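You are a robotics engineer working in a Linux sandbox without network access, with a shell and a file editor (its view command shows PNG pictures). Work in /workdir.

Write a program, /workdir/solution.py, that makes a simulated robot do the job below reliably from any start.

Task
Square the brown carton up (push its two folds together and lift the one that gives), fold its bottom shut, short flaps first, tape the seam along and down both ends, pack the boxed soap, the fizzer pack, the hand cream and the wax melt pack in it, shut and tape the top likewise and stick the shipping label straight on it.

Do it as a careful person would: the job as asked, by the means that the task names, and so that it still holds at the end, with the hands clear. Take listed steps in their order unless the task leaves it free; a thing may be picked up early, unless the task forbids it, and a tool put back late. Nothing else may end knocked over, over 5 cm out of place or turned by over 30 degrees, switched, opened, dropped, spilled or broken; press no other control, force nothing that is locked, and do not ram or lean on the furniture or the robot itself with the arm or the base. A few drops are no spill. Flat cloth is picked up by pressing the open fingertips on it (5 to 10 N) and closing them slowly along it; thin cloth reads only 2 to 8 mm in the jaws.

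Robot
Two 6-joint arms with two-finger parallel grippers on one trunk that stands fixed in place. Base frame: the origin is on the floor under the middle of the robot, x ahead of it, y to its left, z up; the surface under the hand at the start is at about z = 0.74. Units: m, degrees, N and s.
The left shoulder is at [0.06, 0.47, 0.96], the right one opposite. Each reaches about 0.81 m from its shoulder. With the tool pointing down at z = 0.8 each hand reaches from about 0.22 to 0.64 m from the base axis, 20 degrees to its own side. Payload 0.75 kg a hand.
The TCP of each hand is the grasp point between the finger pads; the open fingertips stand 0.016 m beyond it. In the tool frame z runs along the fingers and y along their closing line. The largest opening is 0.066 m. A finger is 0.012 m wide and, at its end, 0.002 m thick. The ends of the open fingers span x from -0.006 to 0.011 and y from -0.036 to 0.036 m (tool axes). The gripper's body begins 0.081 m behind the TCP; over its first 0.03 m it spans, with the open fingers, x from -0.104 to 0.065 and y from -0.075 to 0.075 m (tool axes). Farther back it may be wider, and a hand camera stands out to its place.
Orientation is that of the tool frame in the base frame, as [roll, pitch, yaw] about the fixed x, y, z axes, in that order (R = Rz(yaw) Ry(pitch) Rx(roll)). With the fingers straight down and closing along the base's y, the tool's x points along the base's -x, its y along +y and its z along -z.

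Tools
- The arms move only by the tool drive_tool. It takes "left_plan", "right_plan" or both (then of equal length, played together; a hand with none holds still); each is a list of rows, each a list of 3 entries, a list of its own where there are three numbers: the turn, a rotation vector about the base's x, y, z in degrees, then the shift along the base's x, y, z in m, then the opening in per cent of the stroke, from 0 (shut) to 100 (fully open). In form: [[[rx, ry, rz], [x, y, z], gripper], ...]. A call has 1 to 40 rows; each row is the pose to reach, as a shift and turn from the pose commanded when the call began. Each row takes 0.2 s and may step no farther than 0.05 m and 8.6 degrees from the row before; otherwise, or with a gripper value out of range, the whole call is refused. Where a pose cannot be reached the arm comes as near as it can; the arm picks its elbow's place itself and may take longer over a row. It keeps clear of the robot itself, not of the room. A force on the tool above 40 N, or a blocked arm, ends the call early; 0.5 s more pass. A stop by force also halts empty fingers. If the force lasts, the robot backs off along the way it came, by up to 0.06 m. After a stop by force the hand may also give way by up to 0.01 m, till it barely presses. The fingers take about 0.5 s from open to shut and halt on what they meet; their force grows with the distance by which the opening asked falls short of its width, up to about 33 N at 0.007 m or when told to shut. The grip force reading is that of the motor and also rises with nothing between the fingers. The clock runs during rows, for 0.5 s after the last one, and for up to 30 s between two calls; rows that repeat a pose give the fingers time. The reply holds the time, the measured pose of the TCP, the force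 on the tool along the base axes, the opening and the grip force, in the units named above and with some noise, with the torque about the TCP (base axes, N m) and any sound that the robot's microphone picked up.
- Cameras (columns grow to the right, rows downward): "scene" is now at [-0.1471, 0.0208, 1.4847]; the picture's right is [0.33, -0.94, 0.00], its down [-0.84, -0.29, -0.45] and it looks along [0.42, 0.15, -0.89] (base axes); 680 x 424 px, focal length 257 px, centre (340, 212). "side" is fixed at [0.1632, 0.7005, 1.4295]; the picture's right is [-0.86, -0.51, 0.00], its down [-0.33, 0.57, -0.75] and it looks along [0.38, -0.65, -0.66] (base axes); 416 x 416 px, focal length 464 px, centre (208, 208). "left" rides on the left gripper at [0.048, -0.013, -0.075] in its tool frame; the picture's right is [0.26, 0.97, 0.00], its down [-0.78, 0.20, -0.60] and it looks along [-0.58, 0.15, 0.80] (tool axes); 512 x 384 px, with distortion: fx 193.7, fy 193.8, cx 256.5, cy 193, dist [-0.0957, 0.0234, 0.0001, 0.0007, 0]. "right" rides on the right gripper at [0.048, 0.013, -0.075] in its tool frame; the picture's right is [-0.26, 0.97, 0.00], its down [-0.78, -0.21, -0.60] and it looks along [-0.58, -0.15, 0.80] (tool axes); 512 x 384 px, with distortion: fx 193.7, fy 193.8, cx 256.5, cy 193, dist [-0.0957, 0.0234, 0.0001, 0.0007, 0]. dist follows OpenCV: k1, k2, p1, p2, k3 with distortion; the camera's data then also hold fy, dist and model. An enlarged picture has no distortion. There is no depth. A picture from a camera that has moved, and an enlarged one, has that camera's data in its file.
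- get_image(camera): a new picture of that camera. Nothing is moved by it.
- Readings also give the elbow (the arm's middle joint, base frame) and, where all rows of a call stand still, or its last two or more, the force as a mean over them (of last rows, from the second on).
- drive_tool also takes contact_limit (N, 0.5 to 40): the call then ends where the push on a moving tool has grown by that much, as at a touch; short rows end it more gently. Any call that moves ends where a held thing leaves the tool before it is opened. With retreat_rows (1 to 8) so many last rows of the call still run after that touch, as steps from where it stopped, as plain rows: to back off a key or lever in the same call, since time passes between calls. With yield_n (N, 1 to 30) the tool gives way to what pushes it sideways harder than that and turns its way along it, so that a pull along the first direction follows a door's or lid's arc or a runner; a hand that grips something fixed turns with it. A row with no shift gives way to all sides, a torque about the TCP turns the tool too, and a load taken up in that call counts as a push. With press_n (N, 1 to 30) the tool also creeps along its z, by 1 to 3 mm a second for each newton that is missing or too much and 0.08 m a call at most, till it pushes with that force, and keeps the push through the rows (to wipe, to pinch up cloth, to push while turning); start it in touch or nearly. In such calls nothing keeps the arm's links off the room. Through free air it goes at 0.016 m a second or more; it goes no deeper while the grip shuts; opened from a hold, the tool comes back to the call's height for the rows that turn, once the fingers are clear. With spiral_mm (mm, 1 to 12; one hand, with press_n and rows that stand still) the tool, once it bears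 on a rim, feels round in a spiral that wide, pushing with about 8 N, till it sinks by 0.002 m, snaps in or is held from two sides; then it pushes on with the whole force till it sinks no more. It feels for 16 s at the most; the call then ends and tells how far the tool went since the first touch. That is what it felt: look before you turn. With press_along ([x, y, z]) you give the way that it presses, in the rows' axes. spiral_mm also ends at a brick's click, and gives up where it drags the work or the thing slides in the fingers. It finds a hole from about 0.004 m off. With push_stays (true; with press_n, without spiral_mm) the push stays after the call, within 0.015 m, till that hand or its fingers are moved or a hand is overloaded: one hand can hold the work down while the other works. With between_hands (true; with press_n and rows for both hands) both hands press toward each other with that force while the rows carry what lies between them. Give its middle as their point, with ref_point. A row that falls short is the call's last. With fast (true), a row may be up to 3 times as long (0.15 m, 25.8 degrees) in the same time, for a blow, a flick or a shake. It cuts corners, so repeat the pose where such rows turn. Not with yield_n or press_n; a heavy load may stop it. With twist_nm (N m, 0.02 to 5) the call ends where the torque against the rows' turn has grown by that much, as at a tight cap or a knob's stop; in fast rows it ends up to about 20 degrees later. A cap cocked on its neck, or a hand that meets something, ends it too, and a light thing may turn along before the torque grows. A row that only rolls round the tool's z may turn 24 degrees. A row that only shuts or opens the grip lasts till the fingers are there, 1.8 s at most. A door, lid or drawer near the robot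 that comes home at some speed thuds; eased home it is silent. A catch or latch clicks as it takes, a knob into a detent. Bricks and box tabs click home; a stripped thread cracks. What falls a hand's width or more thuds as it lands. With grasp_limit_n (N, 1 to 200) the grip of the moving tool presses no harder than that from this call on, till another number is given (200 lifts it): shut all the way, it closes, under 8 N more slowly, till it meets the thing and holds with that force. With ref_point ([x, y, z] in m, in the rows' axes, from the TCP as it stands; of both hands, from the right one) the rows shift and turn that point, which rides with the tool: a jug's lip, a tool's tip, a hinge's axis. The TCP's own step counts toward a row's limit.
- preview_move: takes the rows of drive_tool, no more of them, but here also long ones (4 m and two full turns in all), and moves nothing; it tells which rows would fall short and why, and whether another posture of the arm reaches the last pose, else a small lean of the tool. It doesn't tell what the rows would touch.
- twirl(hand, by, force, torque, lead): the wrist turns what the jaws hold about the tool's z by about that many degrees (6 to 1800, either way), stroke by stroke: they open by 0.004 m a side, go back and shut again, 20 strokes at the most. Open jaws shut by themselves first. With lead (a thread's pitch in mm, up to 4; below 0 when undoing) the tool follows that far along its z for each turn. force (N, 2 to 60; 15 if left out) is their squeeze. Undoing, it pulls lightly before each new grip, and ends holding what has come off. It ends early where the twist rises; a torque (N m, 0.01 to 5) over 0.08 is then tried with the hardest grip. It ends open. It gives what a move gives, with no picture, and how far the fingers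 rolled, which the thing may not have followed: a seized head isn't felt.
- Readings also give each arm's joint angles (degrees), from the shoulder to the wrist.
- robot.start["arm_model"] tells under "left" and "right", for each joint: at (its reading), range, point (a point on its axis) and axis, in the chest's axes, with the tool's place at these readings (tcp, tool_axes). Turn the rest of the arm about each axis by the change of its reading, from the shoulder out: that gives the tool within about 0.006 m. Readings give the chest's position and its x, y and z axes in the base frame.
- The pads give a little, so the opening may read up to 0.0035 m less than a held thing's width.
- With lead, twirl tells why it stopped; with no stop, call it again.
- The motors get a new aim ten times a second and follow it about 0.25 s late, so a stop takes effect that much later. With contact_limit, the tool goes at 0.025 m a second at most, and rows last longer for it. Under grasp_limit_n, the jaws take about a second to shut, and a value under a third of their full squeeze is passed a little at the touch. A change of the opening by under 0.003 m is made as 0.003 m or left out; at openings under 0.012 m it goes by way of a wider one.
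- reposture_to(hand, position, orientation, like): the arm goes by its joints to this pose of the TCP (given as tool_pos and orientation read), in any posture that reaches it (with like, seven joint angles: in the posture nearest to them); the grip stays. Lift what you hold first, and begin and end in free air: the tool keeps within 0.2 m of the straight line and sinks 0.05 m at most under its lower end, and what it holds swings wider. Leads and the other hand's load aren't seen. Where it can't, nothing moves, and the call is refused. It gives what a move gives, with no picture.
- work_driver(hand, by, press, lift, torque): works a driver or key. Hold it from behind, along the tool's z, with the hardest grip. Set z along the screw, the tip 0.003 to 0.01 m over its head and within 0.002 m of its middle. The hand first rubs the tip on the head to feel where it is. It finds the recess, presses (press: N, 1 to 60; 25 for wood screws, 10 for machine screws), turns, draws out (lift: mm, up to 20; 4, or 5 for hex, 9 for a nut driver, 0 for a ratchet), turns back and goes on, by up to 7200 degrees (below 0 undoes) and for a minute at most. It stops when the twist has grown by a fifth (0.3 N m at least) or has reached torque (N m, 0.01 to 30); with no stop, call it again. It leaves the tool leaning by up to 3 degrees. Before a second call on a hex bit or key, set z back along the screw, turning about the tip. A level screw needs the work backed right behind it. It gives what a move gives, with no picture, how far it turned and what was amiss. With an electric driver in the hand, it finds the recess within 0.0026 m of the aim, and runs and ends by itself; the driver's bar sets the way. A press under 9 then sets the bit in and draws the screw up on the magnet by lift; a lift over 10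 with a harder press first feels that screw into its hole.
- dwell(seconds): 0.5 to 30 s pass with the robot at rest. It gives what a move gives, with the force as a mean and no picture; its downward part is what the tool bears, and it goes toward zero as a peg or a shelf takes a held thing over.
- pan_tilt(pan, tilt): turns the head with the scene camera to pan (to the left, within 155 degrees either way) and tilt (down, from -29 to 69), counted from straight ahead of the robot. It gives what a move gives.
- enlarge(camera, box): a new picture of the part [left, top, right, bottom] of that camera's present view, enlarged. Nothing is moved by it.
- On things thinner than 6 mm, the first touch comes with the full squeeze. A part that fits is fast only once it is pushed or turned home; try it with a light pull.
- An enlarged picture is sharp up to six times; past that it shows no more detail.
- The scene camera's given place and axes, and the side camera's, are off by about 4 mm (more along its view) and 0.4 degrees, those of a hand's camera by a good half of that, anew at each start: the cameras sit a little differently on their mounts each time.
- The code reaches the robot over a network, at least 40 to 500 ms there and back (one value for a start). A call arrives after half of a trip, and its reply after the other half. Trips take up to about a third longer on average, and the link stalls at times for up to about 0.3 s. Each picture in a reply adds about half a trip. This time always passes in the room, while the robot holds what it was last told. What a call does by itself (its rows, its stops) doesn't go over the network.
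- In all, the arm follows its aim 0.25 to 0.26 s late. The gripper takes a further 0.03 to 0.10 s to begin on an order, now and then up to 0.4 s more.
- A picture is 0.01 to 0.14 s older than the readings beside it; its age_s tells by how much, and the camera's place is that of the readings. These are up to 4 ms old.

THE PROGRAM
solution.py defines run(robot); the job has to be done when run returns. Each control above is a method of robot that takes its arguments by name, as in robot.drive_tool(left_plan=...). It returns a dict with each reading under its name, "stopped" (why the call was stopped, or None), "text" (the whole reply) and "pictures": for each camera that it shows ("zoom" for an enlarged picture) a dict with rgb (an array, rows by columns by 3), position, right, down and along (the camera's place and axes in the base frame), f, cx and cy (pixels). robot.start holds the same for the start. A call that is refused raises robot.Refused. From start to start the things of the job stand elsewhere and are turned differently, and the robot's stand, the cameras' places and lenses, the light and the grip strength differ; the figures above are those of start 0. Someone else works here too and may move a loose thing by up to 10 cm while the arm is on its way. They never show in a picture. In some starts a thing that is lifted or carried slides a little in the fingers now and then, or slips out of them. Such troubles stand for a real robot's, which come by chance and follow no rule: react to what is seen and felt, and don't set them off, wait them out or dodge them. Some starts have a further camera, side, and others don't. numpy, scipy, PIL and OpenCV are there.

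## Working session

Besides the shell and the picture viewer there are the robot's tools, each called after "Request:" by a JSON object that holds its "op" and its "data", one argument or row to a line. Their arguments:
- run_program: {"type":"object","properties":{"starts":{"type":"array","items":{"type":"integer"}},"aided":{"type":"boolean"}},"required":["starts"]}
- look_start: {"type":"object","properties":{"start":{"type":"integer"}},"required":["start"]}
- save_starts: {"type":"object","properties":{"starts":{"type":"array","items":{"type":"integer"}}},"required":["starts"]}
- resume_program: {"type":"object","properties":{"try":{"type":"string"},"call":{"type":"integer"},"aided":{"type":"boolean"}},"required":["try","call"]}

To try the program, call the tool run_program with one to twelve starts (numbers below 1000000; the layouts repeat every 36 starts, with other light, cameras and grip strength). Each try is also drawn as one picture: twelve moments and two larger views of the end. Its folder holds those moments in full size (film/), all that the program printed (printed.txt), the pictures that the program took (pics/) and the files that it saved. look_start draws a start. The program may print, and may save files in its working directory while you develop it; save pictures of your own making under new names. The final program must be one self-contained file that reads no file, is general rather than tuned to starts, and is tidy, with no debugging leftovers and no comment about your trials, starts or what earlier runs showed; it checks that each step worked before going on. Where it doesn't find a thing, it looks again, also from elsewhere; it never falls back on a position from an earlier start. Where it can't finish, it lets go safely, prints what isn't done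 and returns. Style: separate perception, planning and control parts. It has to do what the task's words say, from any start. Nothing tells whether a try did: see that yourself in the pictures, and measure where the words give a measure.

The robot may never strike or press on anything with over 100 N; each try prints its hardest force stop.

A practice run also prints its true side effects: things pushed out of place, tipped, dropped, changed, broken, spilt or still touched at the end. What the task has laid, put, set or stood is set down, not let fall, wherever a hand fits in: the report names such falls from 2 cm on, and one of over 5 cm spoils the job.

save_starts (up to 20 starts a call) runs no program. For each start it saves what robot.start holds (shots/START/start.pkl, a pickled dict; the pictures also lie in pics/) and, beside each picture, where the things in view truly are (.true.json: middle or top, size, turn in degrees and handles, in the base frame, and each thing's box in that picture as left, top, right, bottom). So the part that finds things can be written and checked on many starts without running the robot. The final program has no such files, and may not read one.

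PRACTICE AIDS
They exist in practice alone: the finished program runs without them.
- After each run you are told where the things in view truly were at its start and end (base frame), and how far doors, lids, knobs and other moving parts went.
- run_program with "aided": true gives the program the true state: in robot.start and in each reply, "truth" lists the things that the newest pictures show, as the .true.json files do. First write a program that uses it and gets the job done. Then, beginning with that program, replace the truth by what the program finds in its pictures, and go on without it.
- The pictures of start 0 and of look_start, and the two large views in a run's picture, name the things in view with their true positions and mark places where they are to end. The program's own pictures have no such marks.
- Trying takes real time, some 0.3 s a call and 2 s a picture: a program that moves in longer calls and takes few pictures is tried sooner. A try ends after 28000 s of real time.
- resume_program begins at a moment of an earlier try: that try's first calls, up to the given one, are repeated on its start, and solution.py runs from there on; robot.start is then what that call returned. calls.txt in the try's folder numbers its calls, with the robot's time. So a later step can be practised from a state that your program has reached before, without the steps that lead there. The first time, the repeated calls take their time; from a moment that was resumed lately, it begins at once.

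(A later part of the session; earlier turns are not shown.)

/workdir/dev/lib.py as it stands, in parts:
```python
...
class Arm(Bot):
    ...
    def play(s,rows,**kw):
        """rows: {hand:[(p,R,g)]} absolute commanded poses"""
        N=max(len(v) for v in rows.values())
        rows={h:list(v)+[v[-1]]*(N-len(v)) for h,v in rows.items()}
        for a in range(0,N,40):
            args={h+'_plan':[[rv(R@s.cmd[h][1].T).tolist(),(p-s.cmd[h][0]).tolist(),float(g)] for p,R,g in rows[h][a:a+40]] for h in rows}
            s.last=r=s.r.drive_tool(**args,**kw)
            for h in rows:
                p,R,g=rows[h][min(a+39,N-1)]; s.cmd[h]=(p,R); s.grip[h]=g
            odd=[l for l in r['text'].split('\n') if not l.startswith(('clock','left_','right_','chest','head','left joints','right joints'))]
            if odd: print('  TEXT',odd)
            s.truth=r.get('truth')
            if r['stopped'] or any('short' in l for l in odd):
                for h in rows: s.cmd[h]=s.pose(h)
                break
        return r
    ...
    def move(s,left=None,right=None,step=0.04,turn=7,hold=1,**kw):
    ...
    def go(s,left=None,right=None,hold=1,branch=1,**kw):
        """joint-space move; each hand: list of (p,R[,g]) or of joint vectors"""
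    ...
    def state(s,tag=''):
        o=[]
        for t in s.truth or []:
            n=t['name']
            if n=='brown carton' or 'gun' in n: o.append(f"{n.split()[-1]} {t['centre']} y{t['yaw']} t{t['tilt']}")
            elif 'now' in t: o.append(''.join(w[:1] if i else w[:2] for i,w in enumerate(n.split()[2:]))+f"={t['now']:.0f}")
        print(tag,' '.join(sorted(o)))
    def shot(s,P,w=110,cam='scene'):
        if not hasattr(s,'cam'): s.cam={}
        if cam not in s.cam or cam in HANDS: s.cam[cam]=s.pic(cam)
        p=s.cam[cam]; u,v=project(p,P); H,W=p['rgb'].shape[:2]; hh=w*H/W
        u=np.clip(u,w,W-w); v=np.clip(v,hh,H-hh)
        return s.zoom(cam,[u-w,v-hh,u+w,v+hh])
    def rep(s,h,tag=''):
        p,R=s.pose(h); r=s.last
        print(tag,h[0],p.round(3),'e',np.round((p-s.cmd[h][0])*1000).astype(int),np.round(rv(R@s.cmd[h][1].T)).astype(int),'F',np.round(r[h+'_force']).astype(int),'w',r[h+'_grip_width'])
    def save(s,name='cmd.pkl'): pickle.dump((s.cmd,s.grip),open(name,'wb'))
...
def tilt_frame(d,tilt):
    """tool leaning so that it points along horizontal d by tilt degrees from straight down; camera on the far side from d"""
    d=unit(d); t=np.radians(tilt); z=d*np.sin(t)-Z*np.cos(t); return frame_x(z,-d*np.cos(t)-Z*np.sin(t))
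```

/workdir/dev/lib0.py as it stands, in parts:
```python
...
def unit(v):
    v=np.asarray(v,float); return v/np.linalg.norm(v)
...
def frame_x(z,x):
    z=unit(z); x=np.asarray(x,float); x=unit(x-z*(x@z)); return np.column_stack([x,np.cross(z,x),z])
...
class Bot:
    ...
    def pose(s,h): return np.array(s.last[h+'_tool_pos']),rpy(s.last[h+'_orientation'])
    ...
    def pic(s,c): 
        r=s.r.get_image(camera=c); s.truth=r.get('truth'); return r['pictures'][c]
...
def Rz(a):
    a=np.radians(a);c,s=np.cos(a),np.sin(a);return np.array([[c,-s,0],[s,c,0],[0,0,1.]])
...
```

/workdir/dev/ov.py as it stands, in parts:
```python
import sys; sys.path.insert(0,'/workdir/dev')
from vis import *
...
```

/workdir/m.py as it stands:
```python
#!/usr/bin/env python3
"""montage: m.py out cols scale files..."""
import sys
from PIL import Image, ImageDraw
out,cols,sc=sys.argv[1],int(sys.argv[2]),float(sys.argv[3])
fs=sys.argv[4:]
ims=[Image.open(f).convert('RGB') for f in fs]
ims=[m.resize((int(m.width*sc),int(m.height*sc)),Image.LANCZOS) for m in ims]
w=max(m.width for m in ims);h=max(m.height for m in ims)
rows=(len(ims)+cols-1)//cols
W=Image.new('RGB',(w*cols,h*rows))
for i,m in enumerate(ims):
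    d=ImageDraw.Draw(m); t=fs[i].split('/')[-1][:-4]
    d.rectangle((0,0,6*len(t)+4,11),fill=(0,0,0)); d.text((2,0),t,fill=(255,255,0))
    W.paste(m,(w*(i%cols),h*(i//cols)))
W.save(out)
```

View /tmp/a.png

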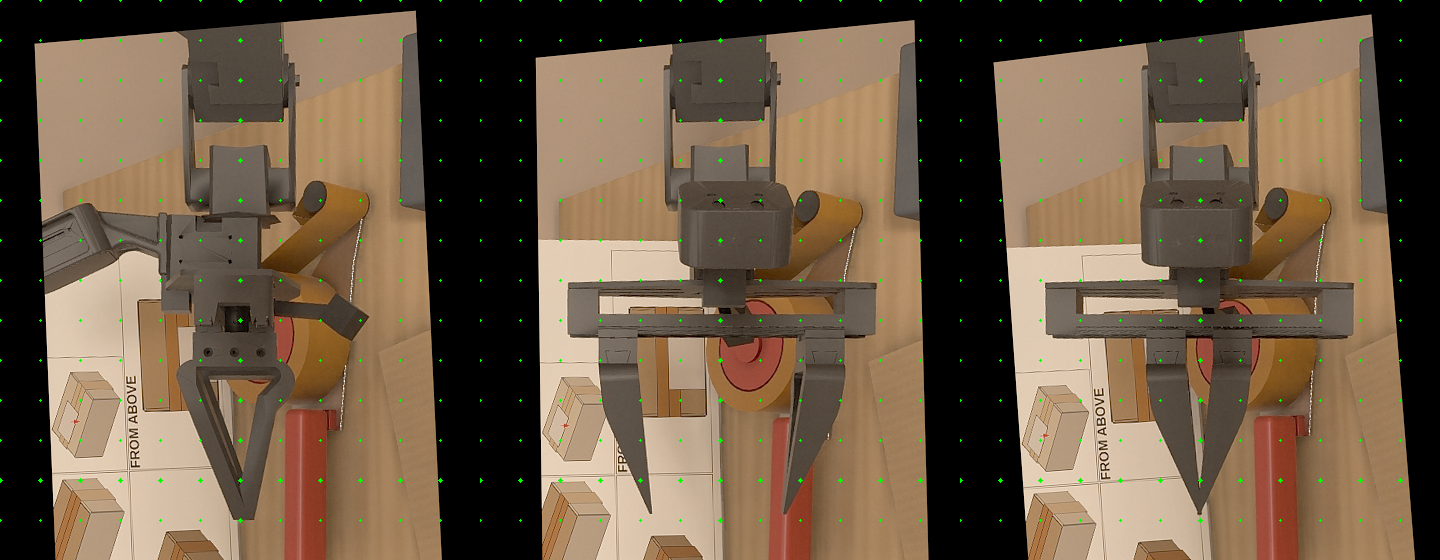

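```bash
cd /workdir
cat > solution.py <<'EOF'
import sys,os
sys.path.insert(0,'/workdir/dev')
from lib import *
def run(robot):
    b=Arm(robot)
    robot.pan_tilt(pan=0,tilt=55)
    c=np.array([0.329,0.101,TABLE]); ex=Rz(-79)@X
    L=c-0.11*ex; H=c+0.11*ex; Rr=c+0.26*ex
    tip=np.array([0.0025,0,0.017])
    def at(P,R): return P-R@tip
    RL=tilt_frame(ex,35); RR=tilt_frame(-ex,12)
    b.go(left=[(at(L-0.015*ex+0.08*Z,RL),RL)],right=[(at(Rr+0.015*ex+0.12*Z,RR),RR)])
    b.move(left=[(at(L-0.015*ex+0.02*Z,RL),RL)],right=[(at(Rr+0.015*ex+0.02*Z,RR),RR)])
    b.rep('left');b.rep('right')
    for h,P,R in(('left',L-0.015*ex,RL),('right',Rr+0.015*ex,RR)):
        b.move(**{h:[(at(P-0.02*Z,R),R)]},step=0.005,contact_limit=6); b.rep(h,'touch'); print((b.pose(h)[0]+b.pose(h)[1]@tip).round(4))
    b.shot(c+0.07*ex,110); b.state()
    pl,pr=b.cmd['left'][0],b.cmd['right'][0]
    b.move(left=[(pl+0.018*ex,)],right=[(pr-0.020*ex,)],step=0.005); b.rep('left');b.rep('right')
    b.shot(c+0.07*ex,110); b.state()
    pr=b.cmd['right'][0]; z0=pr-(Rr-0.005*ex)
    for A in([3,6,10,15,20],[25,30,35,40,45],[52,60,67,75]):
        b.move(right=[(H-0.007*ex+0.15*(np.cos(np.radians(a))*ex+np.sin(np.radians(a))*Z)+z0,) for a in A],step=0.01); b.rep('left');b.rep('right'); b.state('drv')
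        b.shot(c+0.07*ex,110); b.state(A[-1])
    b.save()
EOF
```

```text
(no output)
```

Request:
{"op": "run_program", "data": {
  "starts": [4],
  "aided": true
}}

```text
start 4: the program ran to its end; ended at 21 s after 15 calls; force stops 0; side effects: order carton left is still touched; picture: runs/009_start4/film.png
truly, at the start (base frame, m): brown carton middle [0.329, 0.101, 0.742], turned -79.0 degrees; boxed soap middle [0.576, 0.211, 0.763], turned 70.0 degrees; brown carton inside top [0.286, 0.092, 0.818], turned -79.0 degrees; fizzer pack middle [0.612, 0.308, 0.767], turned 70.0 degrees; hand cream middle [0.5, 0.241, 0.764], turned 70.0 degrees; wax melt pack middle [0.538, 0.339, 0.761], turned 70.0 degrees; shipping label middle [0.338, -0.268, 0.815], turned -95.0 degrees; pink rosette middle [0.438, 0.474, 0.786], turned -90.0 degrees; brown carton back bottom flap middle [0.272, -0.063, 0.751], turned to 0.0 degrees (shut 90.0, open 0.0); brown carton back wall middle [0.359, -0.046, 0.751], turned to 178.0 degrees (shut 90.0, open 0.0); brown carton right bottom flap middle [0.283, -0.097, 0.744], turned to -0.0 degrees (shut 90.0, open 0.0); brown carton right wall middle [0.366, -0.08, 0.744], turned to 2.0 degrees (shut 90.0, open 0.0); hat box price card middle [0.512, 0.47, 0.783], turned -90.0 degrees; brown carton front bottom flap middle [0.242, 0.084, 0.742], turned to 0.0 degrees (shut 90.0, open 0.0); greeting card pick middle [0.578, 0.472, 0.805], turned -90.0 degrees; brown carton left bottom flap middle [0.239, 0.119, 0.748], turned to 0.0 degrees (shut 90.0, open 0.0)
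truly, at the end (base frame, m): brown carton middle [0.33, 0.101, 0.742], turned -79.0 degrees; boxed soap middle [0.576, 0.211, 0.763], turned 70.0 degrees; brown carton inside top [0.286, 0.092, 0.818], turned -79.0 degrees; fizzer pack middle [0.612, 0.308, 0.767], turned 70.0 degrees; hand cream middle [0.5, 0.241, 0.764], turned 70.0 degrees; wax melt pack middle [0.538, 0.339, 0.761], turned 70.0 degrees; shipping label middle [0.338, -0.268, 0.815], turned -95.0 degrees; brown carton left wall middle [0.323, 0.136, 0.748], turned to 2.0 degrees (shut 90.0, open 0.0); brown carton left top flap middle [0.406, 0.152, 0.748], turned to 0.0 degrees (shut 90.0, open 0.0); brown carton left bottom flap middle [0.239, 0.119, 0.748], turned to 0.0 degrees (shut 90.0, open 0.0); brown carton front top flap middle [0.417, 0.119, 0.742], turned to 0.0 degrees (shut 90.0, open 0.0); brown carton front bottom flap middle [0.242, 0.084, 0.742], turned to 0.0 degrees (shut 90.0, open 0.0); brown carton back wall middle [0.359, -0.046, 0.751], turned to 178.0 degrees (shut 90.0, open 0.0); brown carton right wall middle [0.366, -0.081, 0.744], turned to 2.0 degrees (shut 90.0, open 0.0); brown carton back bottom flap middle [0.272, -0.063, 0.751], turned to 0.0 degrees (shut 90.0, open 0.0); brown carton back top flap middle [0.446, -0.028, 0.751], turned to 0.0 degrees (shut 90.0, open 0.0)
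truly, parts that move: brown carton back bottom flap turns from 90 (shut) to 0 (open) degrees: 0 at the start, 0 to 0 on the way, 0 at the end; brown carton back wall turns from 90 (shut) to 0 (open) degrees: 178 at the start, 178 to 178 on the way, 178 at the end; brown carton right bottom flap turns from 90 (shut) to 0 (open) degrees: -0 at the start, -0 to -0 on the way, -0 at the end; brown carton right wall turns from 90 (shut) to 0 (open) degrees: 2 at the start, 2 to 2 on the way, 2 at the end; brown carton front bottom flap turns from 90 (shut) to 0 (open) degrees: 0 at the start, 0 to 0 on the way, 0 at the end; brown carton left bottom flap turns from 90 (shut) to 0 (open) degrees: 0 at the start, 0 to 0 on the way, 0 at the end; brown carton left wall turns from 90 (shut) to 0 (open) degrees: 2 at the start, 2 to 2 on the way, 2 at the end; brown carton left top flap turns from 90 (shut) to 0 (open) degrees: 0 at the start, 0 to 0 on the way, 0 at the end
 l [0.304 0.232 0.778] e [1 1 3] [-1  1  0] F [0 1 1] w 0.066
 r [ 0.379 -0.17   0.786] e [-2  0  9] [0 2 0] F [1 1 2] w 0.066
  TEXT ["stopped in row 7 (left hand): the force on the tool changed by as much as was asked; the commanded pose now lies on the row's line, as far along as the tool got"]
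touch l [0.302 0.234 0.757] e [0 0 0] [0 0 0] F [1 0 0] w 0.066
[0.3031 0.2262 0.7414]
  TEXT ["stopped in row 4 (right hand): the force on the tool changed by as much as was asked; the commanded pose now lies on the row's line, as far along as the tool got"]
touch r [ 0.381 -0.168  0.78 ] e [0 0 0] [0 0 0] F [ 3  3 -1] w 0.0655
[ 0.3805 -0.1672  0.7632]
 babf=0 batf=0 baw=178 carton [0.329, 0.101, 0.742] y-79.0 t0 lebf=0 letf=0 lew=2 ribf=-0 riw=2
 l [0.309 0.224 0.757] e [4 8 0] [0 0 1] F [-2  5  4] w 0.066
 r [ 0.376 -0.152  0.783] e [-1 -3  3] [0 0 0] F [-3 -4  1] w 0.066
 babf=0 batf=0 baw=178 carton [0.329, 0.101, 0.742] y-79.0 t0 lebf=0 letf=0 lew=2 ribf=-0 riw=2
 l [0.308 0.221 0.757] e [3 5 0] [0 0 1] F [-1  3  3] w 0.066
 r [ 0.371 -0.144  0.821] e [ -4  -6 -11] [-1  2  0] F [ 0 -1 -3] w 0.066
drv babf=0 baw=178 carton [0.329, 0.101, 0.742] y-79.0 t0 frtf=0 lebf=0 letf=0 lew=2 ribf=-0 riw=2
20 babf=0 baw=178 carton [0.329, 0.101, 0.742] y-79.0 t0 frtf=0 lebf=0 letf=0 lew=2 ribf=-0 riw=2
 l [0.306 0.219 0.757] e [1 2 0] [0 0 0] F [-2  2  2] w 0.066
 r [ 0.367 -0.11   0.877] e [-2 -6 -9] [-1  1  0] F [-1 -1 -3] w 0.066
drv babf=0 baw=178 carton [0.329, 0.101, 0.742] y-79.0 t0 frbf=0 frtf=0 lebf=0 letf=0 lew=2 ribf=-0 riw=2
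45 babf=0 baw=178 carton [0.329, 0.101, 0.742] y-79.0 t0 frbf=0 frtf=0 lebf=0 letf=0 lew=2 ribf=-0 riw=2
 l [0.306 0.218 0.757] e [1 2 0] [0 0 0] F [-1  1  1] w 0.066
 r [ 0.356 -0.042  0.925] e [ 0 -4  0] [-1  0  0] F [-4 -6 -1] w 0.066
drv babf=0 batf=0 baw=178 carton [0.33, 0.101, 0.742] y-79.0 t0 frbf=0 frtf=0 lebf=0 letf=0 lew=2 riw=2
75 babf=0 batf=0 baw=178 carton [0.33, 0.101, 0.742] y-79.0 t0 frbf=0 frtf=0 lebf=0 letf=0 lew=2 riw=2
```

```bash
cd /workdir; d=$(ls -d runs/* | tail -1); python3 m.py /tmp/a.png 3 0.7 $d/pics/*zoom.png
```

```text
(no output)
```

View /tmp/a.png

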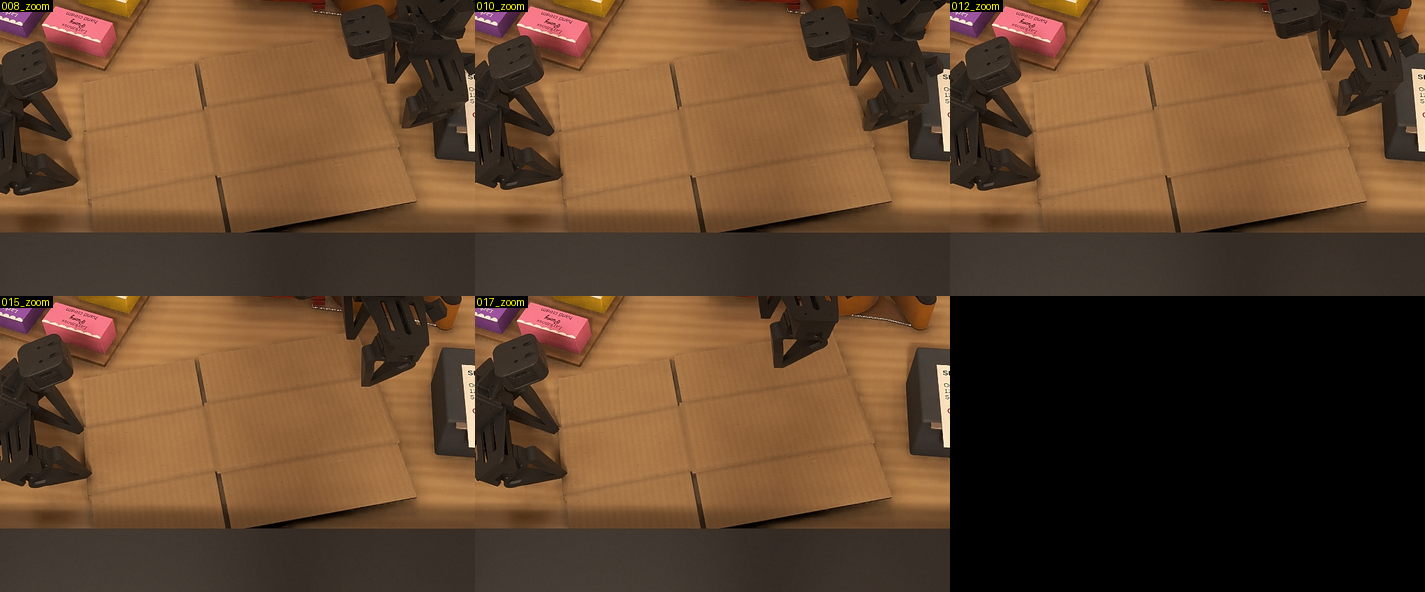

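```bash
cd /workdir; sed -i "s/            if odd: print('  TEXT',odd)/            if odd: print('  TEXT',[l.replace('the force on the tool changed by as much as was asked; the commanded pose now lies on the row\\\\'s line, as far along as the tool got','touch') for l in odd])/" dev/lib.py; grep -n "TEXT" dev/lib.py; cat > solution.py <<'EOF'
import sys,os
sys.path.insert(0,'/workdir/dev')
from lib import *
def run(robot):
    b=Arm(robot)
    robot.pan_tilt(pan=0,tilt=55)
    c=np.array([0.329,0.101,TABLE]); ex=Rz(-79)@X
    L=c-0.11*ex; H=c+0.11*ex; Rr=c+0.26*ex
    tip=np.array([-0.006,0,0.017])
    def at(P,R): return P-R@tip
    RL=tilt_frame(ex,40); RR=tilt_frame(-ex,0)
    b.go(left=[(at(L-0.01*ex+0.08*Z,RL),RL)],right=[(at(Rr+0.01*ex+0.12*Z,RR),RR)])
    b.move(left=[(at(L-0.01*ex+0.025*Z,RL),RL)],right=[(at(Rr+0.01*ex+0.02*Z,RR),RR)])
    for h,P,R in(('left',L-0.01*ex,RL),('right',Rr+0.01*ex,RR)):
        b.move(**{h:[(at(P-0.02*Z,R),R)]},step=0.005,contact_limit=6); b.rep(h,'touch'); print((b.pose(h)[0]+b.pose(h)[1]@tip).round(4))
    b.shot(c+0.07*ex,110); b.state()
    pl,pr=b.cmd['left'][0],b.cmd['right'][0]
    b.move(left=[(pl+0.02*ex,)],right=[(pr-0.025*ex,)],step=0.005); b.rep('left');b.rep('right')
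    b.shot(c+0.07*ex,110); b.state()
    z0=(b.cmd['right'][0]+RR@tip-Rr)
    print(z0)
    for A in([3,6,10,15,20],[25,30,35,40,45],[52,60,67,75]):
        W=[]
        for a in A:
            R=tilt_frame(-ex,min(30,a*0.7)); W.append((at(H+0.15*(np.cos(np.radians(a))*ex+np.sin(np.radians(a))*Z)+z0,R),R))
        b.move(right=W,step=0.01); b.rep('left');b.rep('right')
        b.shot(c+0.07*ex,110); b.state(A[-1])
    b.save()
EOF
```

```text
23:            if odd: print('  TEXT',[l.replace('the force on the tool changed by as much as was asked; the commanded pose now lies on the row\'s line, as far along as the tool got','touch') for l in odd])
```

Request:
{"op": "run_program", "data": {
  "starts": [4],
  "aided": true
}}

```text
start 4: the program ran to its end; ended at 22 s after 15 calls; force stops 0; side effects: order carton left is still touched; order carton right is still touched; picture: runs/010_start4/film.png
truly, at the start (base frame, m): brown carton middle [0.329, 0.101, 0.742], turned -79.0 degrees; boxed soap middle [0.576, 0.211, 0.763], turned 70.0 degrees; brown carton inside top [0.286, 0.092, 0.818], turned -79.0 degrees; fizzer pack middle [0.612, 0.308, 0.767], turned 70.0 degrees; hand cream middle [0.5, 0.241, 0.764], turned 70.0 degrees; wax melt pack middle [0.538, 0.339, 0.761], turned 70.0 degrees; shipping label middle [0.338, -0.268, 0.815], turned -95.0 degrees; pink rosette middle [0.438, 0.474, 0.786], turned -90.0 degrees; brown carton back bottom flap middle [0.272, -0.063, 0.751], turned to 0.0 degrees (shut 90.0, open 0.0); brown carton back wall middle [0.359, -0.046, 0.751], turned to 178.0 degrees (shut 90.0, open 0.0); brown carton right bottom flap middle [0.283, -0.097, 0.744], turned to -0.0 degrees (shut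 90.0, open 0.0); brown carton right wall middle [0.366, -0.08, 0.744], turned to 2.0 degrees (shut 90.0, open 0.0); hat box price card middle [0.512, 0.47, 0.783], turned -90.0 degrees; brown carton front bottom flap middle [0.242, 0.084, 0.742], turned to 0.0 degrees (shut 90.0, open 0.0); greeting card pick middle [0.578, 0.472, 0.805], turned -90.0 degrees; brown carton left bottom flap middle [0.239, 0.119, 0.748], turned to 0.0 degrees (shut 90.0, open 0.0)
truly, at the end (base frame, m): brown carton middle [0.342, 0.117, 0.774], turned -76.0 degrees; boxed soap middle [0.576, 0.211, 0.763], turned 70.0 degrees; brown carton inside top [0.294, 0.129, 0.848], turned -76.0 degrees; fizzer pack middle [0.612, 0.308, 0.767], turned 70.0 degrees; hand cream middle [0.5, 0.241, 0.764], turned 70.0 degrees; wax melt pack middle [0.538, 0.339, 0.761], turned 70.0 degrees; shipping label middle [0.338, -0.268, 0.815], turned -95.0 degrees; brown carton left wall middle [0.334, 0.152, 0.77], turned to 2.0 degrees (shut 90.0, open 0.0); brown carton right wall middle [0.385, -0.053, 0.832], turned to 2.0 degrees (shut 90.0, open 0.0); brown carton left top flap middle [0.416, 0.172, 0.77], turned to 0.0 degrees (shut 90.0, open 0.0); brown carton left bottom flap middle [0.252, 0.131, 0.77], turned to 0.0 degrees (shut 90.0, open 0.0); brown carton right bottom flap middle [0.302, -0.074, 0.832], turned to -0.0 degrees (shut 90.0, open 0.0); brown carton back wall middle [0.376, -0.019, 0.828], turned to 178.0 degrees (shut 90.0, open 0.0); brown carton front top flap middle [0.429, 0.139, 0.774], turned to 0.0 degrees (shut 90.0, open 0.0); brown carton front bottom flap middle [0.256, 0.096, 0.774], turned to 0.0 degrees (shut 90.0, open 0.0); brown carton back top flap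 middle [0.463, 0.003, 0.828], turned to 0.0 degrees (shut 90.0, open 0.0)
truly, parts that move: brown carton back bottom flap turns from 90 (shut) to 0 (open) degrees: 0 at the start, 0 to 0 on the way, 0 at the end; brown carton back wall turns from 90 (shut) to 0 (open) degrees: 178 at the start, 178 to 178 on the way, 178 at the end; brown carton right bottom flap turns from 90 (shut) to 0 (open) degrees: -0 at the start, -0 to -0 on the way, -0 at the end; brown carton right wall turns from 90 (shut) to 0 (open) degrees: 2 at the start, 2 to 2 on the way, 2 at the end; brown carton front bottom flap turns from 90 (shut) to 0 (open) degrees: 0 at the start, 0 to 0 on the way, 0 at the end; brown carton left bottom flap turns from 90 (shut) to 0 (open) degrees: 0 at the start, 0 to 0 on the way, 0 at the end; brown carton left wall turns from 90 (shut) to 0 (open) degrees: 2 at the start, 2 to 2.1 on the way, 2 at the end; brown carton left top flap turns from 90 (shut) to 0 (open) degrees: 0 at the start, 0 to 0 on the way, 0 at the end
  TEXT ['stopped in row 6 (left hand): touch']
touch l [0.3   0.237 0.756] e [0 0 0] [0 0 0] F [-1  0  1] w 0.066
[0.3031 0.2215 0.7465]
  TEXT ['stopped in row 9 (right hand): touch']
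touch r [ 0.381 -0.169  0.756] e [0 0 0] [0 0 0] F [1 0 5] w 0.066
[ 0.3794 -0.1628  0.7396]
 babf=0 batf=0 baw=178 carton [0.329, 0.101, 0.742] y-79.0 t0 lebf=0 letf=0 lew=2 ribf=-0 riw=2
 l [0.306 0.228 0.756] e [ 2 11  0] [0 0 1] F [-6 14 14] w 0.066
 r [ 0.381 -0.157  0.757] e [  5 -12   1] [-1  0  0] F [ -4 -12   6] w 0.066
 batf=0 baw=178 carton [0.331, 0.11, 0.742] y-81.0 t0 frtf=0 lebf=0 letf=0 lew=2 ribf=-0 riw=2
[-0.0036  0.0159 -0.0005]
 l [0.306 0.227 0.756] e [ 2 10  0] [0 0 1] F [-6 13 12] w 0.066
 r [ 0.383 -0.154  0.795] e [  8 -15 -11] [-2  0  0] F [ 5 -5 -2] w 0.066
20 batf=0 baw=178 carton [0.333, 0.11, 0.754] y-80.0 t6 frtf=0 lebf=0 letf=0 lew=2 ribf=-0 riw=2
 l [0.306 0.227 0.756] e [ 2 10  0] [1 0 1] F [-6 18 17] w 0.066
 r [ 0.394 -0.143  0.844] e [ 25 -34 -13] [-3 -1 -2] F [  4 -19   2] w 0.066
45 baw=178 carton [0.337, 0.114, 0.769] y-78.0 t14 frbf=0 frtf=0 lebf=0 letf=0 lew=2 ribf=-0 riw=2
  TEXT ['stops so far: 1', 'stopped in row 7 (right hand): the arm was blocked (hand on something outside); the commanded pose is now the measured one']
 l [0.309 0.229 0.756] e [ 5 12  1] [0 1 2] F [-2  2  1] w 0.066
 r [ 0.407 -0.137  0.864] e [0 0 0] [0 0 0] F [2 0 1] w 0.066
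75 batf=0 baw=178 carton [0.343, 0.117, 0.774] y-76.0 t17 frbf=0 frtf=0 lebf=0 letf=0 lew=2 ribf=-0 riw=2
```

```bash
cd /workdir; d=$(ls -d runs/* | tail -1); python3 m.py /tmp/a.png 3 0.7 $d/pics/*zoom.png
```

```text
(no output)
```

View /tmp/a.png

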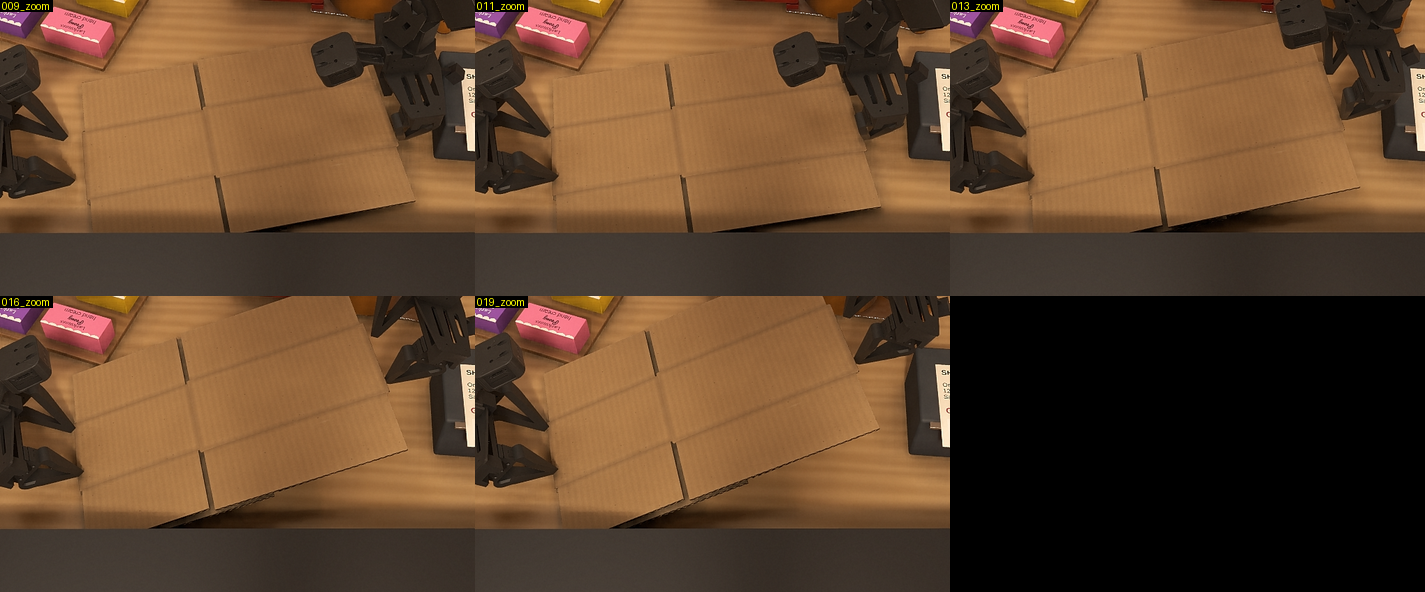

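```bash
cd /workdir
cat > solution.py <<'EOF'
import sys,os
sys.path.insert(0,'/workdir/dev')
from lib import *
def run(robot):
    b=Arm(robot)
    robot.pan_tilt(pan=0,tilt=55)
    c=np.array([0.329,0.101,TABLE]); ex=Rz(-79)@X
    L=c-0.11*ex; H=c+0.11*ex; Rr=c+0.26*ex
    tip=np.array([-0.006,0,0.017])
    def at(P,R): return P-R@tip
    RL=tilt_frame(ex,20); RR=tilt_frame(-ex,0)
    b.go(left=[(at(L-0.005*ex+0.08*Z,RL),RL)],right=[(at(Rr+0.01*ex+0.12*Z,RR),RR)])
    b.move(left=[(at(L-0.008*ex+0.025*Z,RL),RL)],right=[(at(Rr+0.01*ex+0.02*Z,RR),RR)])
    for h,P,R in(('left',L-0.008*ex,RL),('right',Rr+0.01*ex,RR)):
        b.move(**{h:[(at(P-0.02*Z,R),R)]},step=0.005,contact_limit=6); b.rep(h,'touch'); print((b.pose(h)[0]+b.pose(h)[1]@tip).round(4))
    b.shot(c+0.07*ex,110); b.state()
    pl,pr=b.cmd['left'][0],b.cmd['right'][0]
    for d in (0.01,0.018,0.024,0.030,0.036,0.042):
        r=b.move(left=[(pl+d*ex-0.001*Z,)],right=[(pr-(d+0.005)*ex,)],step=0.005); b.rep('left');b.rep('right'); b.state(d)
        if r['stopped']: break
    b.shot(L,30); b.shot(Rr,30); b.pic('left'); b.pic('right')
    b.save()
EOF
```

```text
(no output)
```

Request:
{"op": "run_program", "data": {
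  "starts": [4],
  "aided": true
}}

```text
start 4: the program ran to its end; ended at 18 s after 15 calls; force stops 1, the hardest at 43 N; side effects: order carton back is still touched; order carton left is still touched; picture: runs/011_start4/film.png
truly, at the start (base frame, m): brown carton middle [0.329, 0.101, 0.742], turned -79.0 degrees; boxed soap middle [0.576, 0.211, 0.763], turned 70.0 degrees; brown carton inside top [0.286, 0.092, 0.818], turned -79.0 degrees; fizzer pack middle [0.612, 0.308, 0.767], turned 70.0 degrees; hand cream middle [0.5, 0.241, 0.764], turned 70.0 degrees; wax melt pack middle [0.538, 0.339, 0.761], turned 70.0 degrees; shipping label middle [0.338, -0.268, 0.815], turned -95.0 degrees; pink rosette middle [0.438, 0.474, 0.786], turned -90.0 degrees; brown carton back bottom flap middle [0.272, -0.063, 0.751], turned to 0.0 degrees (shut 90.0, open 0.0); brown carton back wall middle [0.359, -0.046, 0.751], turned to 178.0 degrees (shut 90.0, open 0.0); brown carton right bottom flap middle [0.283, -0.097, 0.744], turned to -0.0 degrees (shut 90.0, open 0.0); brown carton right wall middle [0.366, -0.08, 0.744], turned to 2.0 degrees (shut 90.0, open 0.0); hat box price card middle [0.512, 0.47, 0.783], turned -90.0 degrees; brown carton front bottom flap middle [0.242, 0.084, 0.742], turned to 0.0 degrees (shut 90.0, open 0.0); greeting card pick middle [0.578, 0.472, 0.805], turned -90.0 degrees; brown carton left bottom flap middle [0.239, 0.119, 0.748], turned to 0.0 degrees (shut 90.0, open 0.0)
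truly, at the end (base frame, m): brown carton middle [0.332, 0.115, 0.742], turned -81.0 degrees; boxed soap middle [0.576, 0.211, 0.763], turned 70.0 degrees; brown carton inside top [0.288, 0.107, 0.819], turned -81.0 degrees; fizzer pack middle [0.612, 0.308, 0.767], turned 70.0 degrees; hand cream middle [0.5, 0.241, 0.764], turned 70.0 degrees; wax melt pack middle [0.538, 0.339, 0.761], turned 70.0 degrees; shipping label middle [0.338, -0.268, 0.815], turned -95.0 degrees; brown carton left wall middle [0.326, 0.149, 0.749], turned to 2.0 degrees (shut 90.0, open 0.0); brown carton right wall middle [0.361, -0.068, 0.744], turned to 2.0 degrees (shut 90.0, open 0.0); brown carton right top flap middle [0.445, -0.055, 0.744], turned to -0.0 degrees (shut 90.0, open 0.0); brown carton left bottom flap middle [0.242, 0.136, 0.749], turned to 0.0 degrees (shut 90.0, open 0.0); brown carton back wall middle [0.356, -0.033, 0.751], turned to 178.0 degrees (shut 90.0, open 0.0); brown carton left top flap middle [0.41, 0.163, 0.749], turned to 0.0 degrees (shut 90.0, open 0.0); brown carton right bottom flap middle [0.278, -0.082, 0.744], turned to -0.0 degrees (shut 90.0, open 0.0); label feeder middle [0.364, -0.27, 0.777], turned -95.0 degrees; brown carton back top flap middle [0.443, -0.019, 0.751], turned to 0.0 degrees (shut 90.0, open 0.0)
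truly, parts that move: brown carton back bottom flap turns from 90 (shut) to 0 (open) degrees: 0 at the start, 0 to 0 on the way, 0 at the end; brown carton back wall turns from 90 (shut) to 0 (open) degrees: 178 at the start, 178 to 178 on the way, 178 at the end; brown carton right bottom flap turns from 90 (shut) to 0 (open) degrees: -0 at the start, -0 to -0 on the way, -0 at the end; brown carton right wall turns from 90 (shut) to 0 (open) degrees: 2 at the start, 2 to 2 on the way, 2 at the end; brown carton front bottom flap turns from 90 (shut) to 0 (open) degrees: 0 at the start, 0 to 0 on the way, 0 at the end; brown carton left bottom flap turns from 90 (shut) to 0 (open) degrees: 0 at the start, 0 to 0 on the way, 0 at the end; brown carton left wall turns from 90 (shut) to 0 (open) degrees: 2 at the start, 2 to 2 on the way, 2 at the end; brown carton left top flap turns from 90 (shut) to 0 (open) degrees: 0 at the start, 0 to 0 on the way, 0 at the end
  TEXT ['stopped in row 7 (left hand): touch']
touch l [0.303 0.229 0.76 ] e [0 0 0] [0 0 0] F [ 0 -1  2] w 0.066
[0.3054 0.2176 0.7464]
  TEXT ['stopped in row 9 (right hand): touch']
touch r [ 0.381 -0.169  0.756] e [0 0 0] [0 0 0] F [1 0 4] w 0.066
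[ 0.3797 -0.1628  0.7396]
 babf=0 batf=0 baw=178 carton [0.329, 0.101, 0.742] y-79.0 t0 lebf=0 letf=0 lew=2 ribf=-0 riw=2
 l [0.306 0.227 0.76 ] e [0 8 1] [0 0 1] F [-7 10 14] w 0.0653
 r [ 0.38  -0.157  0.758] e [ 1 -3  2] [0 0 0] F [-2 -3  2] w 0.066
0.01 babf=0 batf=0 baw=178 carton [0.331, 0.11, 0.742] y-81.0 t0 lebf=0 letf=0 lew=2 ribf=-0 riw=2
 l [0.309 0.223 0.761] e [ 2 12  2] [0 1 2] F [-8 15 18] w 0.0655
 r [ 0.379 -0.153  0.758] e [ 2 -7  2] [0 0 0] F [-4 -6  2] w 0.066
0.018 batf=0 baw=178 carton [0.331, 0.114, 0.742] y-81.0 t0 frbf=0 lebf=0 letf=0 lew=2 ribf=-0 riw=2
 l [0.31  0.222 0.761] e [ 2 17  1] [0 1 2] F [-13  23  26] w 0.0653
 r [ 0.38  -0.153  0.758] e [  5 -12   1] [-1  0  0] F [ -5 -11   5] w 0.066
0.024 batf=0 baw=178 carton [0.332, 0.114, 0.742] y-81.0 t0 frbf=0 lebf=0 letf=0 lew=2 ribf=-0 riw=2
  TEXT ['stops so far: 1, the hardest at 43 N', 'stopped in row 3 (left hand): the force on the tool passed its limit at 43 N (the readings are from after the stop); the commanded pose is now the measured one']
 l [0.31  0.222 0.761] e [0 0 0] [0 0 0] F [-2  3  6] w 0.0655
 r [ 0.382 -0.153  0.757] e [0 0 0] [0 0 0] F [2 1 3] w 0.066
0.03 batf=0 baw=178 carton [0.332, 0.114, 0.742] y-81.0 t0 frbf=0 lebf=0 letf=0 lew=2 ribf=-0 riw=2
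```

```bash
cd /workdir; d=$(ls -d runs/* | tail -1); python3 m.py /tmp/a.png 2 0.9 $(ls $d/pics/*.png | tail -4)
```

```text
(no output)
```

View /tmp/a.png

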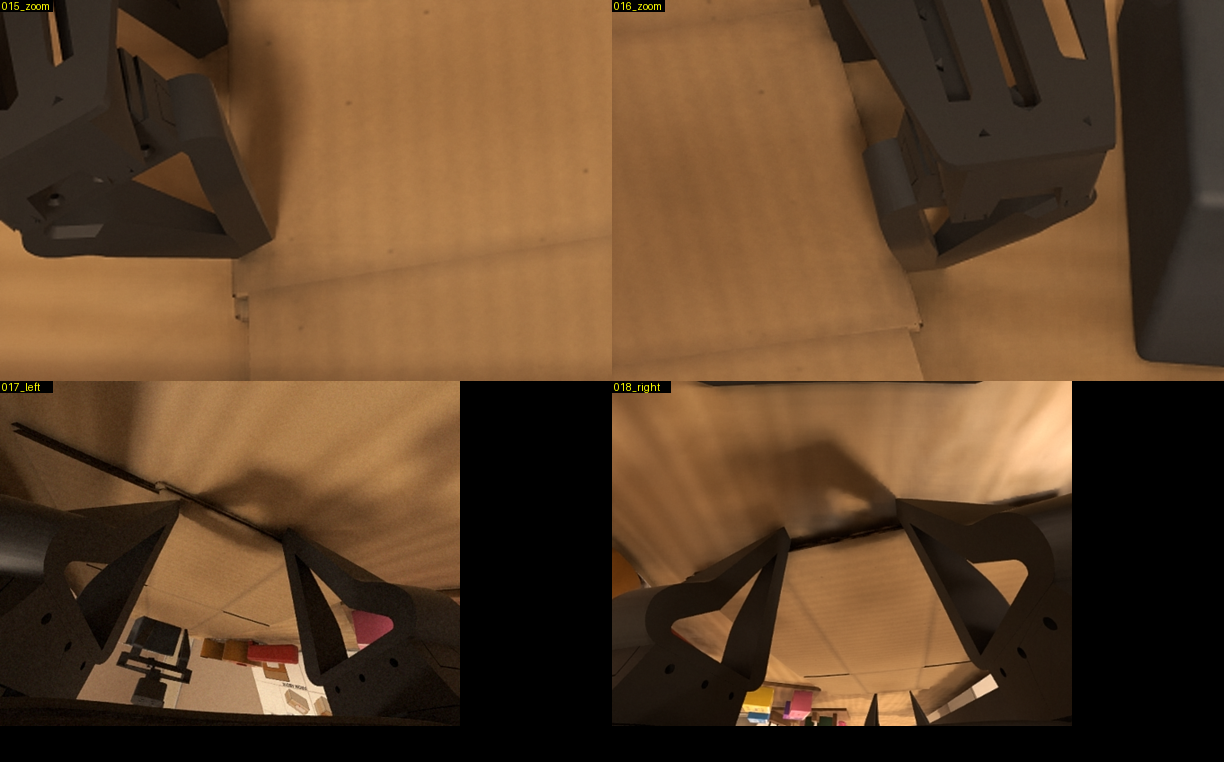

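```bash
cd /workdir; cat >> dev/lib.py <<'EOF'
def thin_frame(d,tilt,xdir):
    """tool pointing along horizontal d by tilt from straight down, closing axis in that vertical plane, camera toward xdir"""
    d=unit(d); t=np.radians(tilt); z=d*np.sin(t)-Z*np.cos(t); x=np.cross(d,Z); x=x*np.sign(x@xdir); return frame_x(z,x)
EOF
cat > solution.py <<'EOF'
import sys,os
sys.path.insert(0,'/workdir/dev')
from lib import *
def run(robot):
    b=Arm(robot)
    robot.pan_tilt(pan=0,tilt=55)
    c=np.array([0.329,0.101,TABLE]); ex=Rz(-79)@X
    L=c-0.11*ex; H=c+0.11*ex; Rr=c+0.26*ex
    tip=np.array([0.0025,0,0.017])
    def at(P,R): return P-R@tip
    RL=thin_frame(ex,30,-X); RR=thin_frame(-ex,0,-X)
    b.go(left=[(at(L-0.015*ex+0.08*Z,RL),RL,0)],right=[(at(Rr+0.012*ex+0.12*Z,RR),RR,0)])
    b.move(left=[(at(L-0.015*ex+0.02*Z,RL),RL)],right=[(at(Rr+0.012*ex+0.02*Z,RR),RR)])
    for h,P,R in(('left',L-0.015*ex,RL),('right',Rr+0.012*ex,RR)):
        b.move(**{h:[(at(P-0.02*Z,R),R)]},step=0.005,contact_limit=6); b.rep(h,'touch'); print((b.pose(h)[0]+b.pose(h)[1]@tip).round(4))
    b.shot(c+0.07*ex,110); b.state()
    pl,pr=b.cmd['left'][0],b.cmd['right'][0]
    for d,e,u in ((0.012,0.012,0),(0.018,0.020,0),(0.022,0.024,0.012),(0.024,0.026,0.03),(0.030,0.034,0.03),(0.036,0.042,0.03),(0.040,0.048,0.04)):
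        r=b.move(left=[(pl+d*ex-0.003*Z,)],right=[(pr-e*ex+u*Z,)],step=0.005); b.rep('left');b.rep('right'); b.state(d)
        if r['stopped']: break
    b.shot(L,30); b.shot(Rr,30); b.pic('left'); b.pic('right')
    b.save()
EOF
```

```text
(no output)
```

Request:
{"op": "run_program", "data": {
  "starts": [4],
  "aided": true
}}

```text
start 4: the program ran to its end; ended at 14 s after 13 calls; force stops 1, the hardest at 44 N; side effects: order carton is still touched; order carton back is still touched; picture: runs/012_start4/film.png
truly, at the start (base frame, m): brown carton middle [0.329, 0.101, 0.742], turned -79.0 degrees; boxed soap middle [0.576, 0.211, 0.763], turned 70.0 degrees; brown carton inside top [0.286, 0.092, 0.818], turned -79.0 degrees; fizzer pack middle [0.612, 0.308, 0.767], turned 70.0 degrees; hand cream middle [0.5, 0.241, 0.764], turned 70.0 degrees; wax melt pack middle [0.538, 0.339, 0.761], turned 70.0 degrees; shipping label middle [0.338, -0.268, 0.815], turned -95.0 degrees; pink rosette middle [0.438, 0.474, 0.786], turned -90.0 degrees; brown carton back bottom flap middle [0.272, -0.063, 0.751], turned to 0.0 degrees (shut 90.0, open 0.0); brown carton back wall middle [0.359, -0.046, 0.751], turned to 178.0 degrees (shut 90.0, open 0.0); brown carton right bottom flap middle [0.283, -0.097, 0.744], turned to -0.0 degrees (shut 90.0, open 0.0); brown carton right wall middle [0.366, -0.08, 0.744], turned to 2.0 degrees (shut 90.0, open 0.0); hat box price card middle [0.512, 0.47, 0.783], turned -90.0 degrees; brown carton front bottom flap middle [0.242, 0.084, 0.742], turned to 0.0 degrees (shut 90.0, open 0.0); greeting card pick middle [0.578, 0.472, 0.805], turned -90.0 degrees; brown carton left bottom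 flap middle [0.239, 0.119, 0.748], turned to 0.0 degrees (shut 90.0, open 0.0)
truly, at the end (base frame, m): brown carton middle [0.333, 0.109, 0.744], turned -79.0 degrees; boxed soap middle [0.576, 0.211, 0.763], turned 70.0 degrees; brown carton inside top [0.289, 0.098, 0.821], turned -79.0 degrees; fizzer pack middle [0.612, 0.308, 0.767], turned 70.0 degrees; hand cream middle [0.5, 0.241, 0.764], turned 70.0 degrees; wax melt pack middle [0.538, 0.339, 0.761], turned 70.0 degrees; shipping label middle [0.338, -0.268, 0.815], turned -95.0 degrees; brown carton right wall middle [0.369, -0.073, 0.743], turned to 2.0 degrees (shut 90.0, open 0.0); brown carton left wall middle [0.326, 0.143, 0.751], turned to 2.0 degrees (shut 90.0, open 0.0); brown carton back wall middle [0.362, -0.039, 0.75], turned to 178.0 degrees (shut 90.0, open 0.0); brown carton left top flap middle [0.409, 0.159, 0.751], turned to 0.0 degrees (shut 90.0, open 0.0); brown carton right bottom flap middle [0.285, -0.09, 0.743], turned to -0.0 degrees (shut 90.0, open 0.0); label feeder middle [0.364, -0.27, 0.777], turned -95.0 degrees; brown carton left bottom flap middle [0.243, 0.126, 0.751], turned to 0.0 degrees (shut 90.0, open 0.0); brown carton back bottom flap middle [0.275, -0.056, 0.75], turned to 0.0 degrees (shut 90.0, open 0.0); brown carton front top flap middle [0.42, 0.126, 0.744], turned to -0.0 degrees (shut 90.0, open 0.0)
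truly, parts that move: brown carton back bottom flap turns from 90 (shut) to 0 (open) degrees: 0 at the start, 0 to 0 on the way, 0 at the end; brown carton back wall turns from 90 (shut) to 0 (open) degrees: 178 at the start, 178 to 178 on the way, 178 at the end; brown carton right bottom flap turns from 90 (shut) to 0 (open) degrees: -0 at the start, -0 to -0 on the way, -0 at the end; brown carton right wall turns from 90 (shut) to 0 (open) degrees: 2 at the start, 2 to 2 on the way, 2 at the end; brown carton front bottom flap turns from 90 (shut) to 0 (open) degrees: 0 at the start, 0 to 0 on the way, 0 at the end; brown carton left bottom flap turns from 90 (shut) to 0 (open) degrees: 0 at the start, 0 to 0 on the way, 0 at the end; brown carton left wall turns from 90 (shut) to 0 (open) degrees: 2 at the start, 2 to 2 on the way, 2 at the end; brown carton left top flap turns from 90 (shut) to 0 (open) degrees: 0 at the start, 0 to 0 on the way, 0 at the end
  TEXT ['stopped in row 8 (left hand): touch']
touch l [0.304 0.235 0.751] e [0 0 0] [0 0 0] F [1 0 1] w 0.0
[0.3032 0.2262 0.7363]
  TEXT ['stopped in row 9 (right hand): touch']
touch r [ 0.382 -0.164  0.756] e [0 0 0] [0 0 0] F [0 0 2] w 0.0
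[ 0.3802 -0.1645  0.7385]
 babf=0 batf=0 baw=178 carton [0.33, 0.101, 0.744] y-79.0 t1 lebf=0 letf=0 lew=2 ribf=-0 riw=2
 l [0.306 0.233 0.751] e [0 9 3] [0 0 1] F [-13  18  24] w 0.0
 r [ 0.382 -0.156  0.757] e [ 2 -3  2] [0 0 0] F [-4 -4  2] w 0.0
0.012 babf=0 baw=178 carton [0.328, 0.11, 0.742] y-79.0 t0 frtf=-0 lebf=0 letf=0 lew=2 ribf=-0 riw=2
  TEXT ['stops so far: 1, the hardest at 44 N', 'stopped in row 3 (left hand): the force on the tool passed its limit at 44 N (the readings are from after the stop); the commanded pose is now the measured one']
 l [0.309 0.229 0.753] e [0 0 0] [0 0 0] F [ 0 -1  0] w 0.0
 r [ 0.385 -0.158  0.756] e [0 0 0] [0 0 0] F [2 1 0] w 0.0
0.018 babf=0 baw=178 carton [0.333, 0.108, 0.744] y-79.0 t1 frtf=-0 lebf=0 letf=0 lew=2 ribf=-0 riw=2
```

```bash
cd /workdir; d=$(ls -d runs/* | tail -1); python3 m.py /tmp/a.png 2 0.8 $(ls $d/pics/*.png | tail -4)
```

```text
(no output)
```

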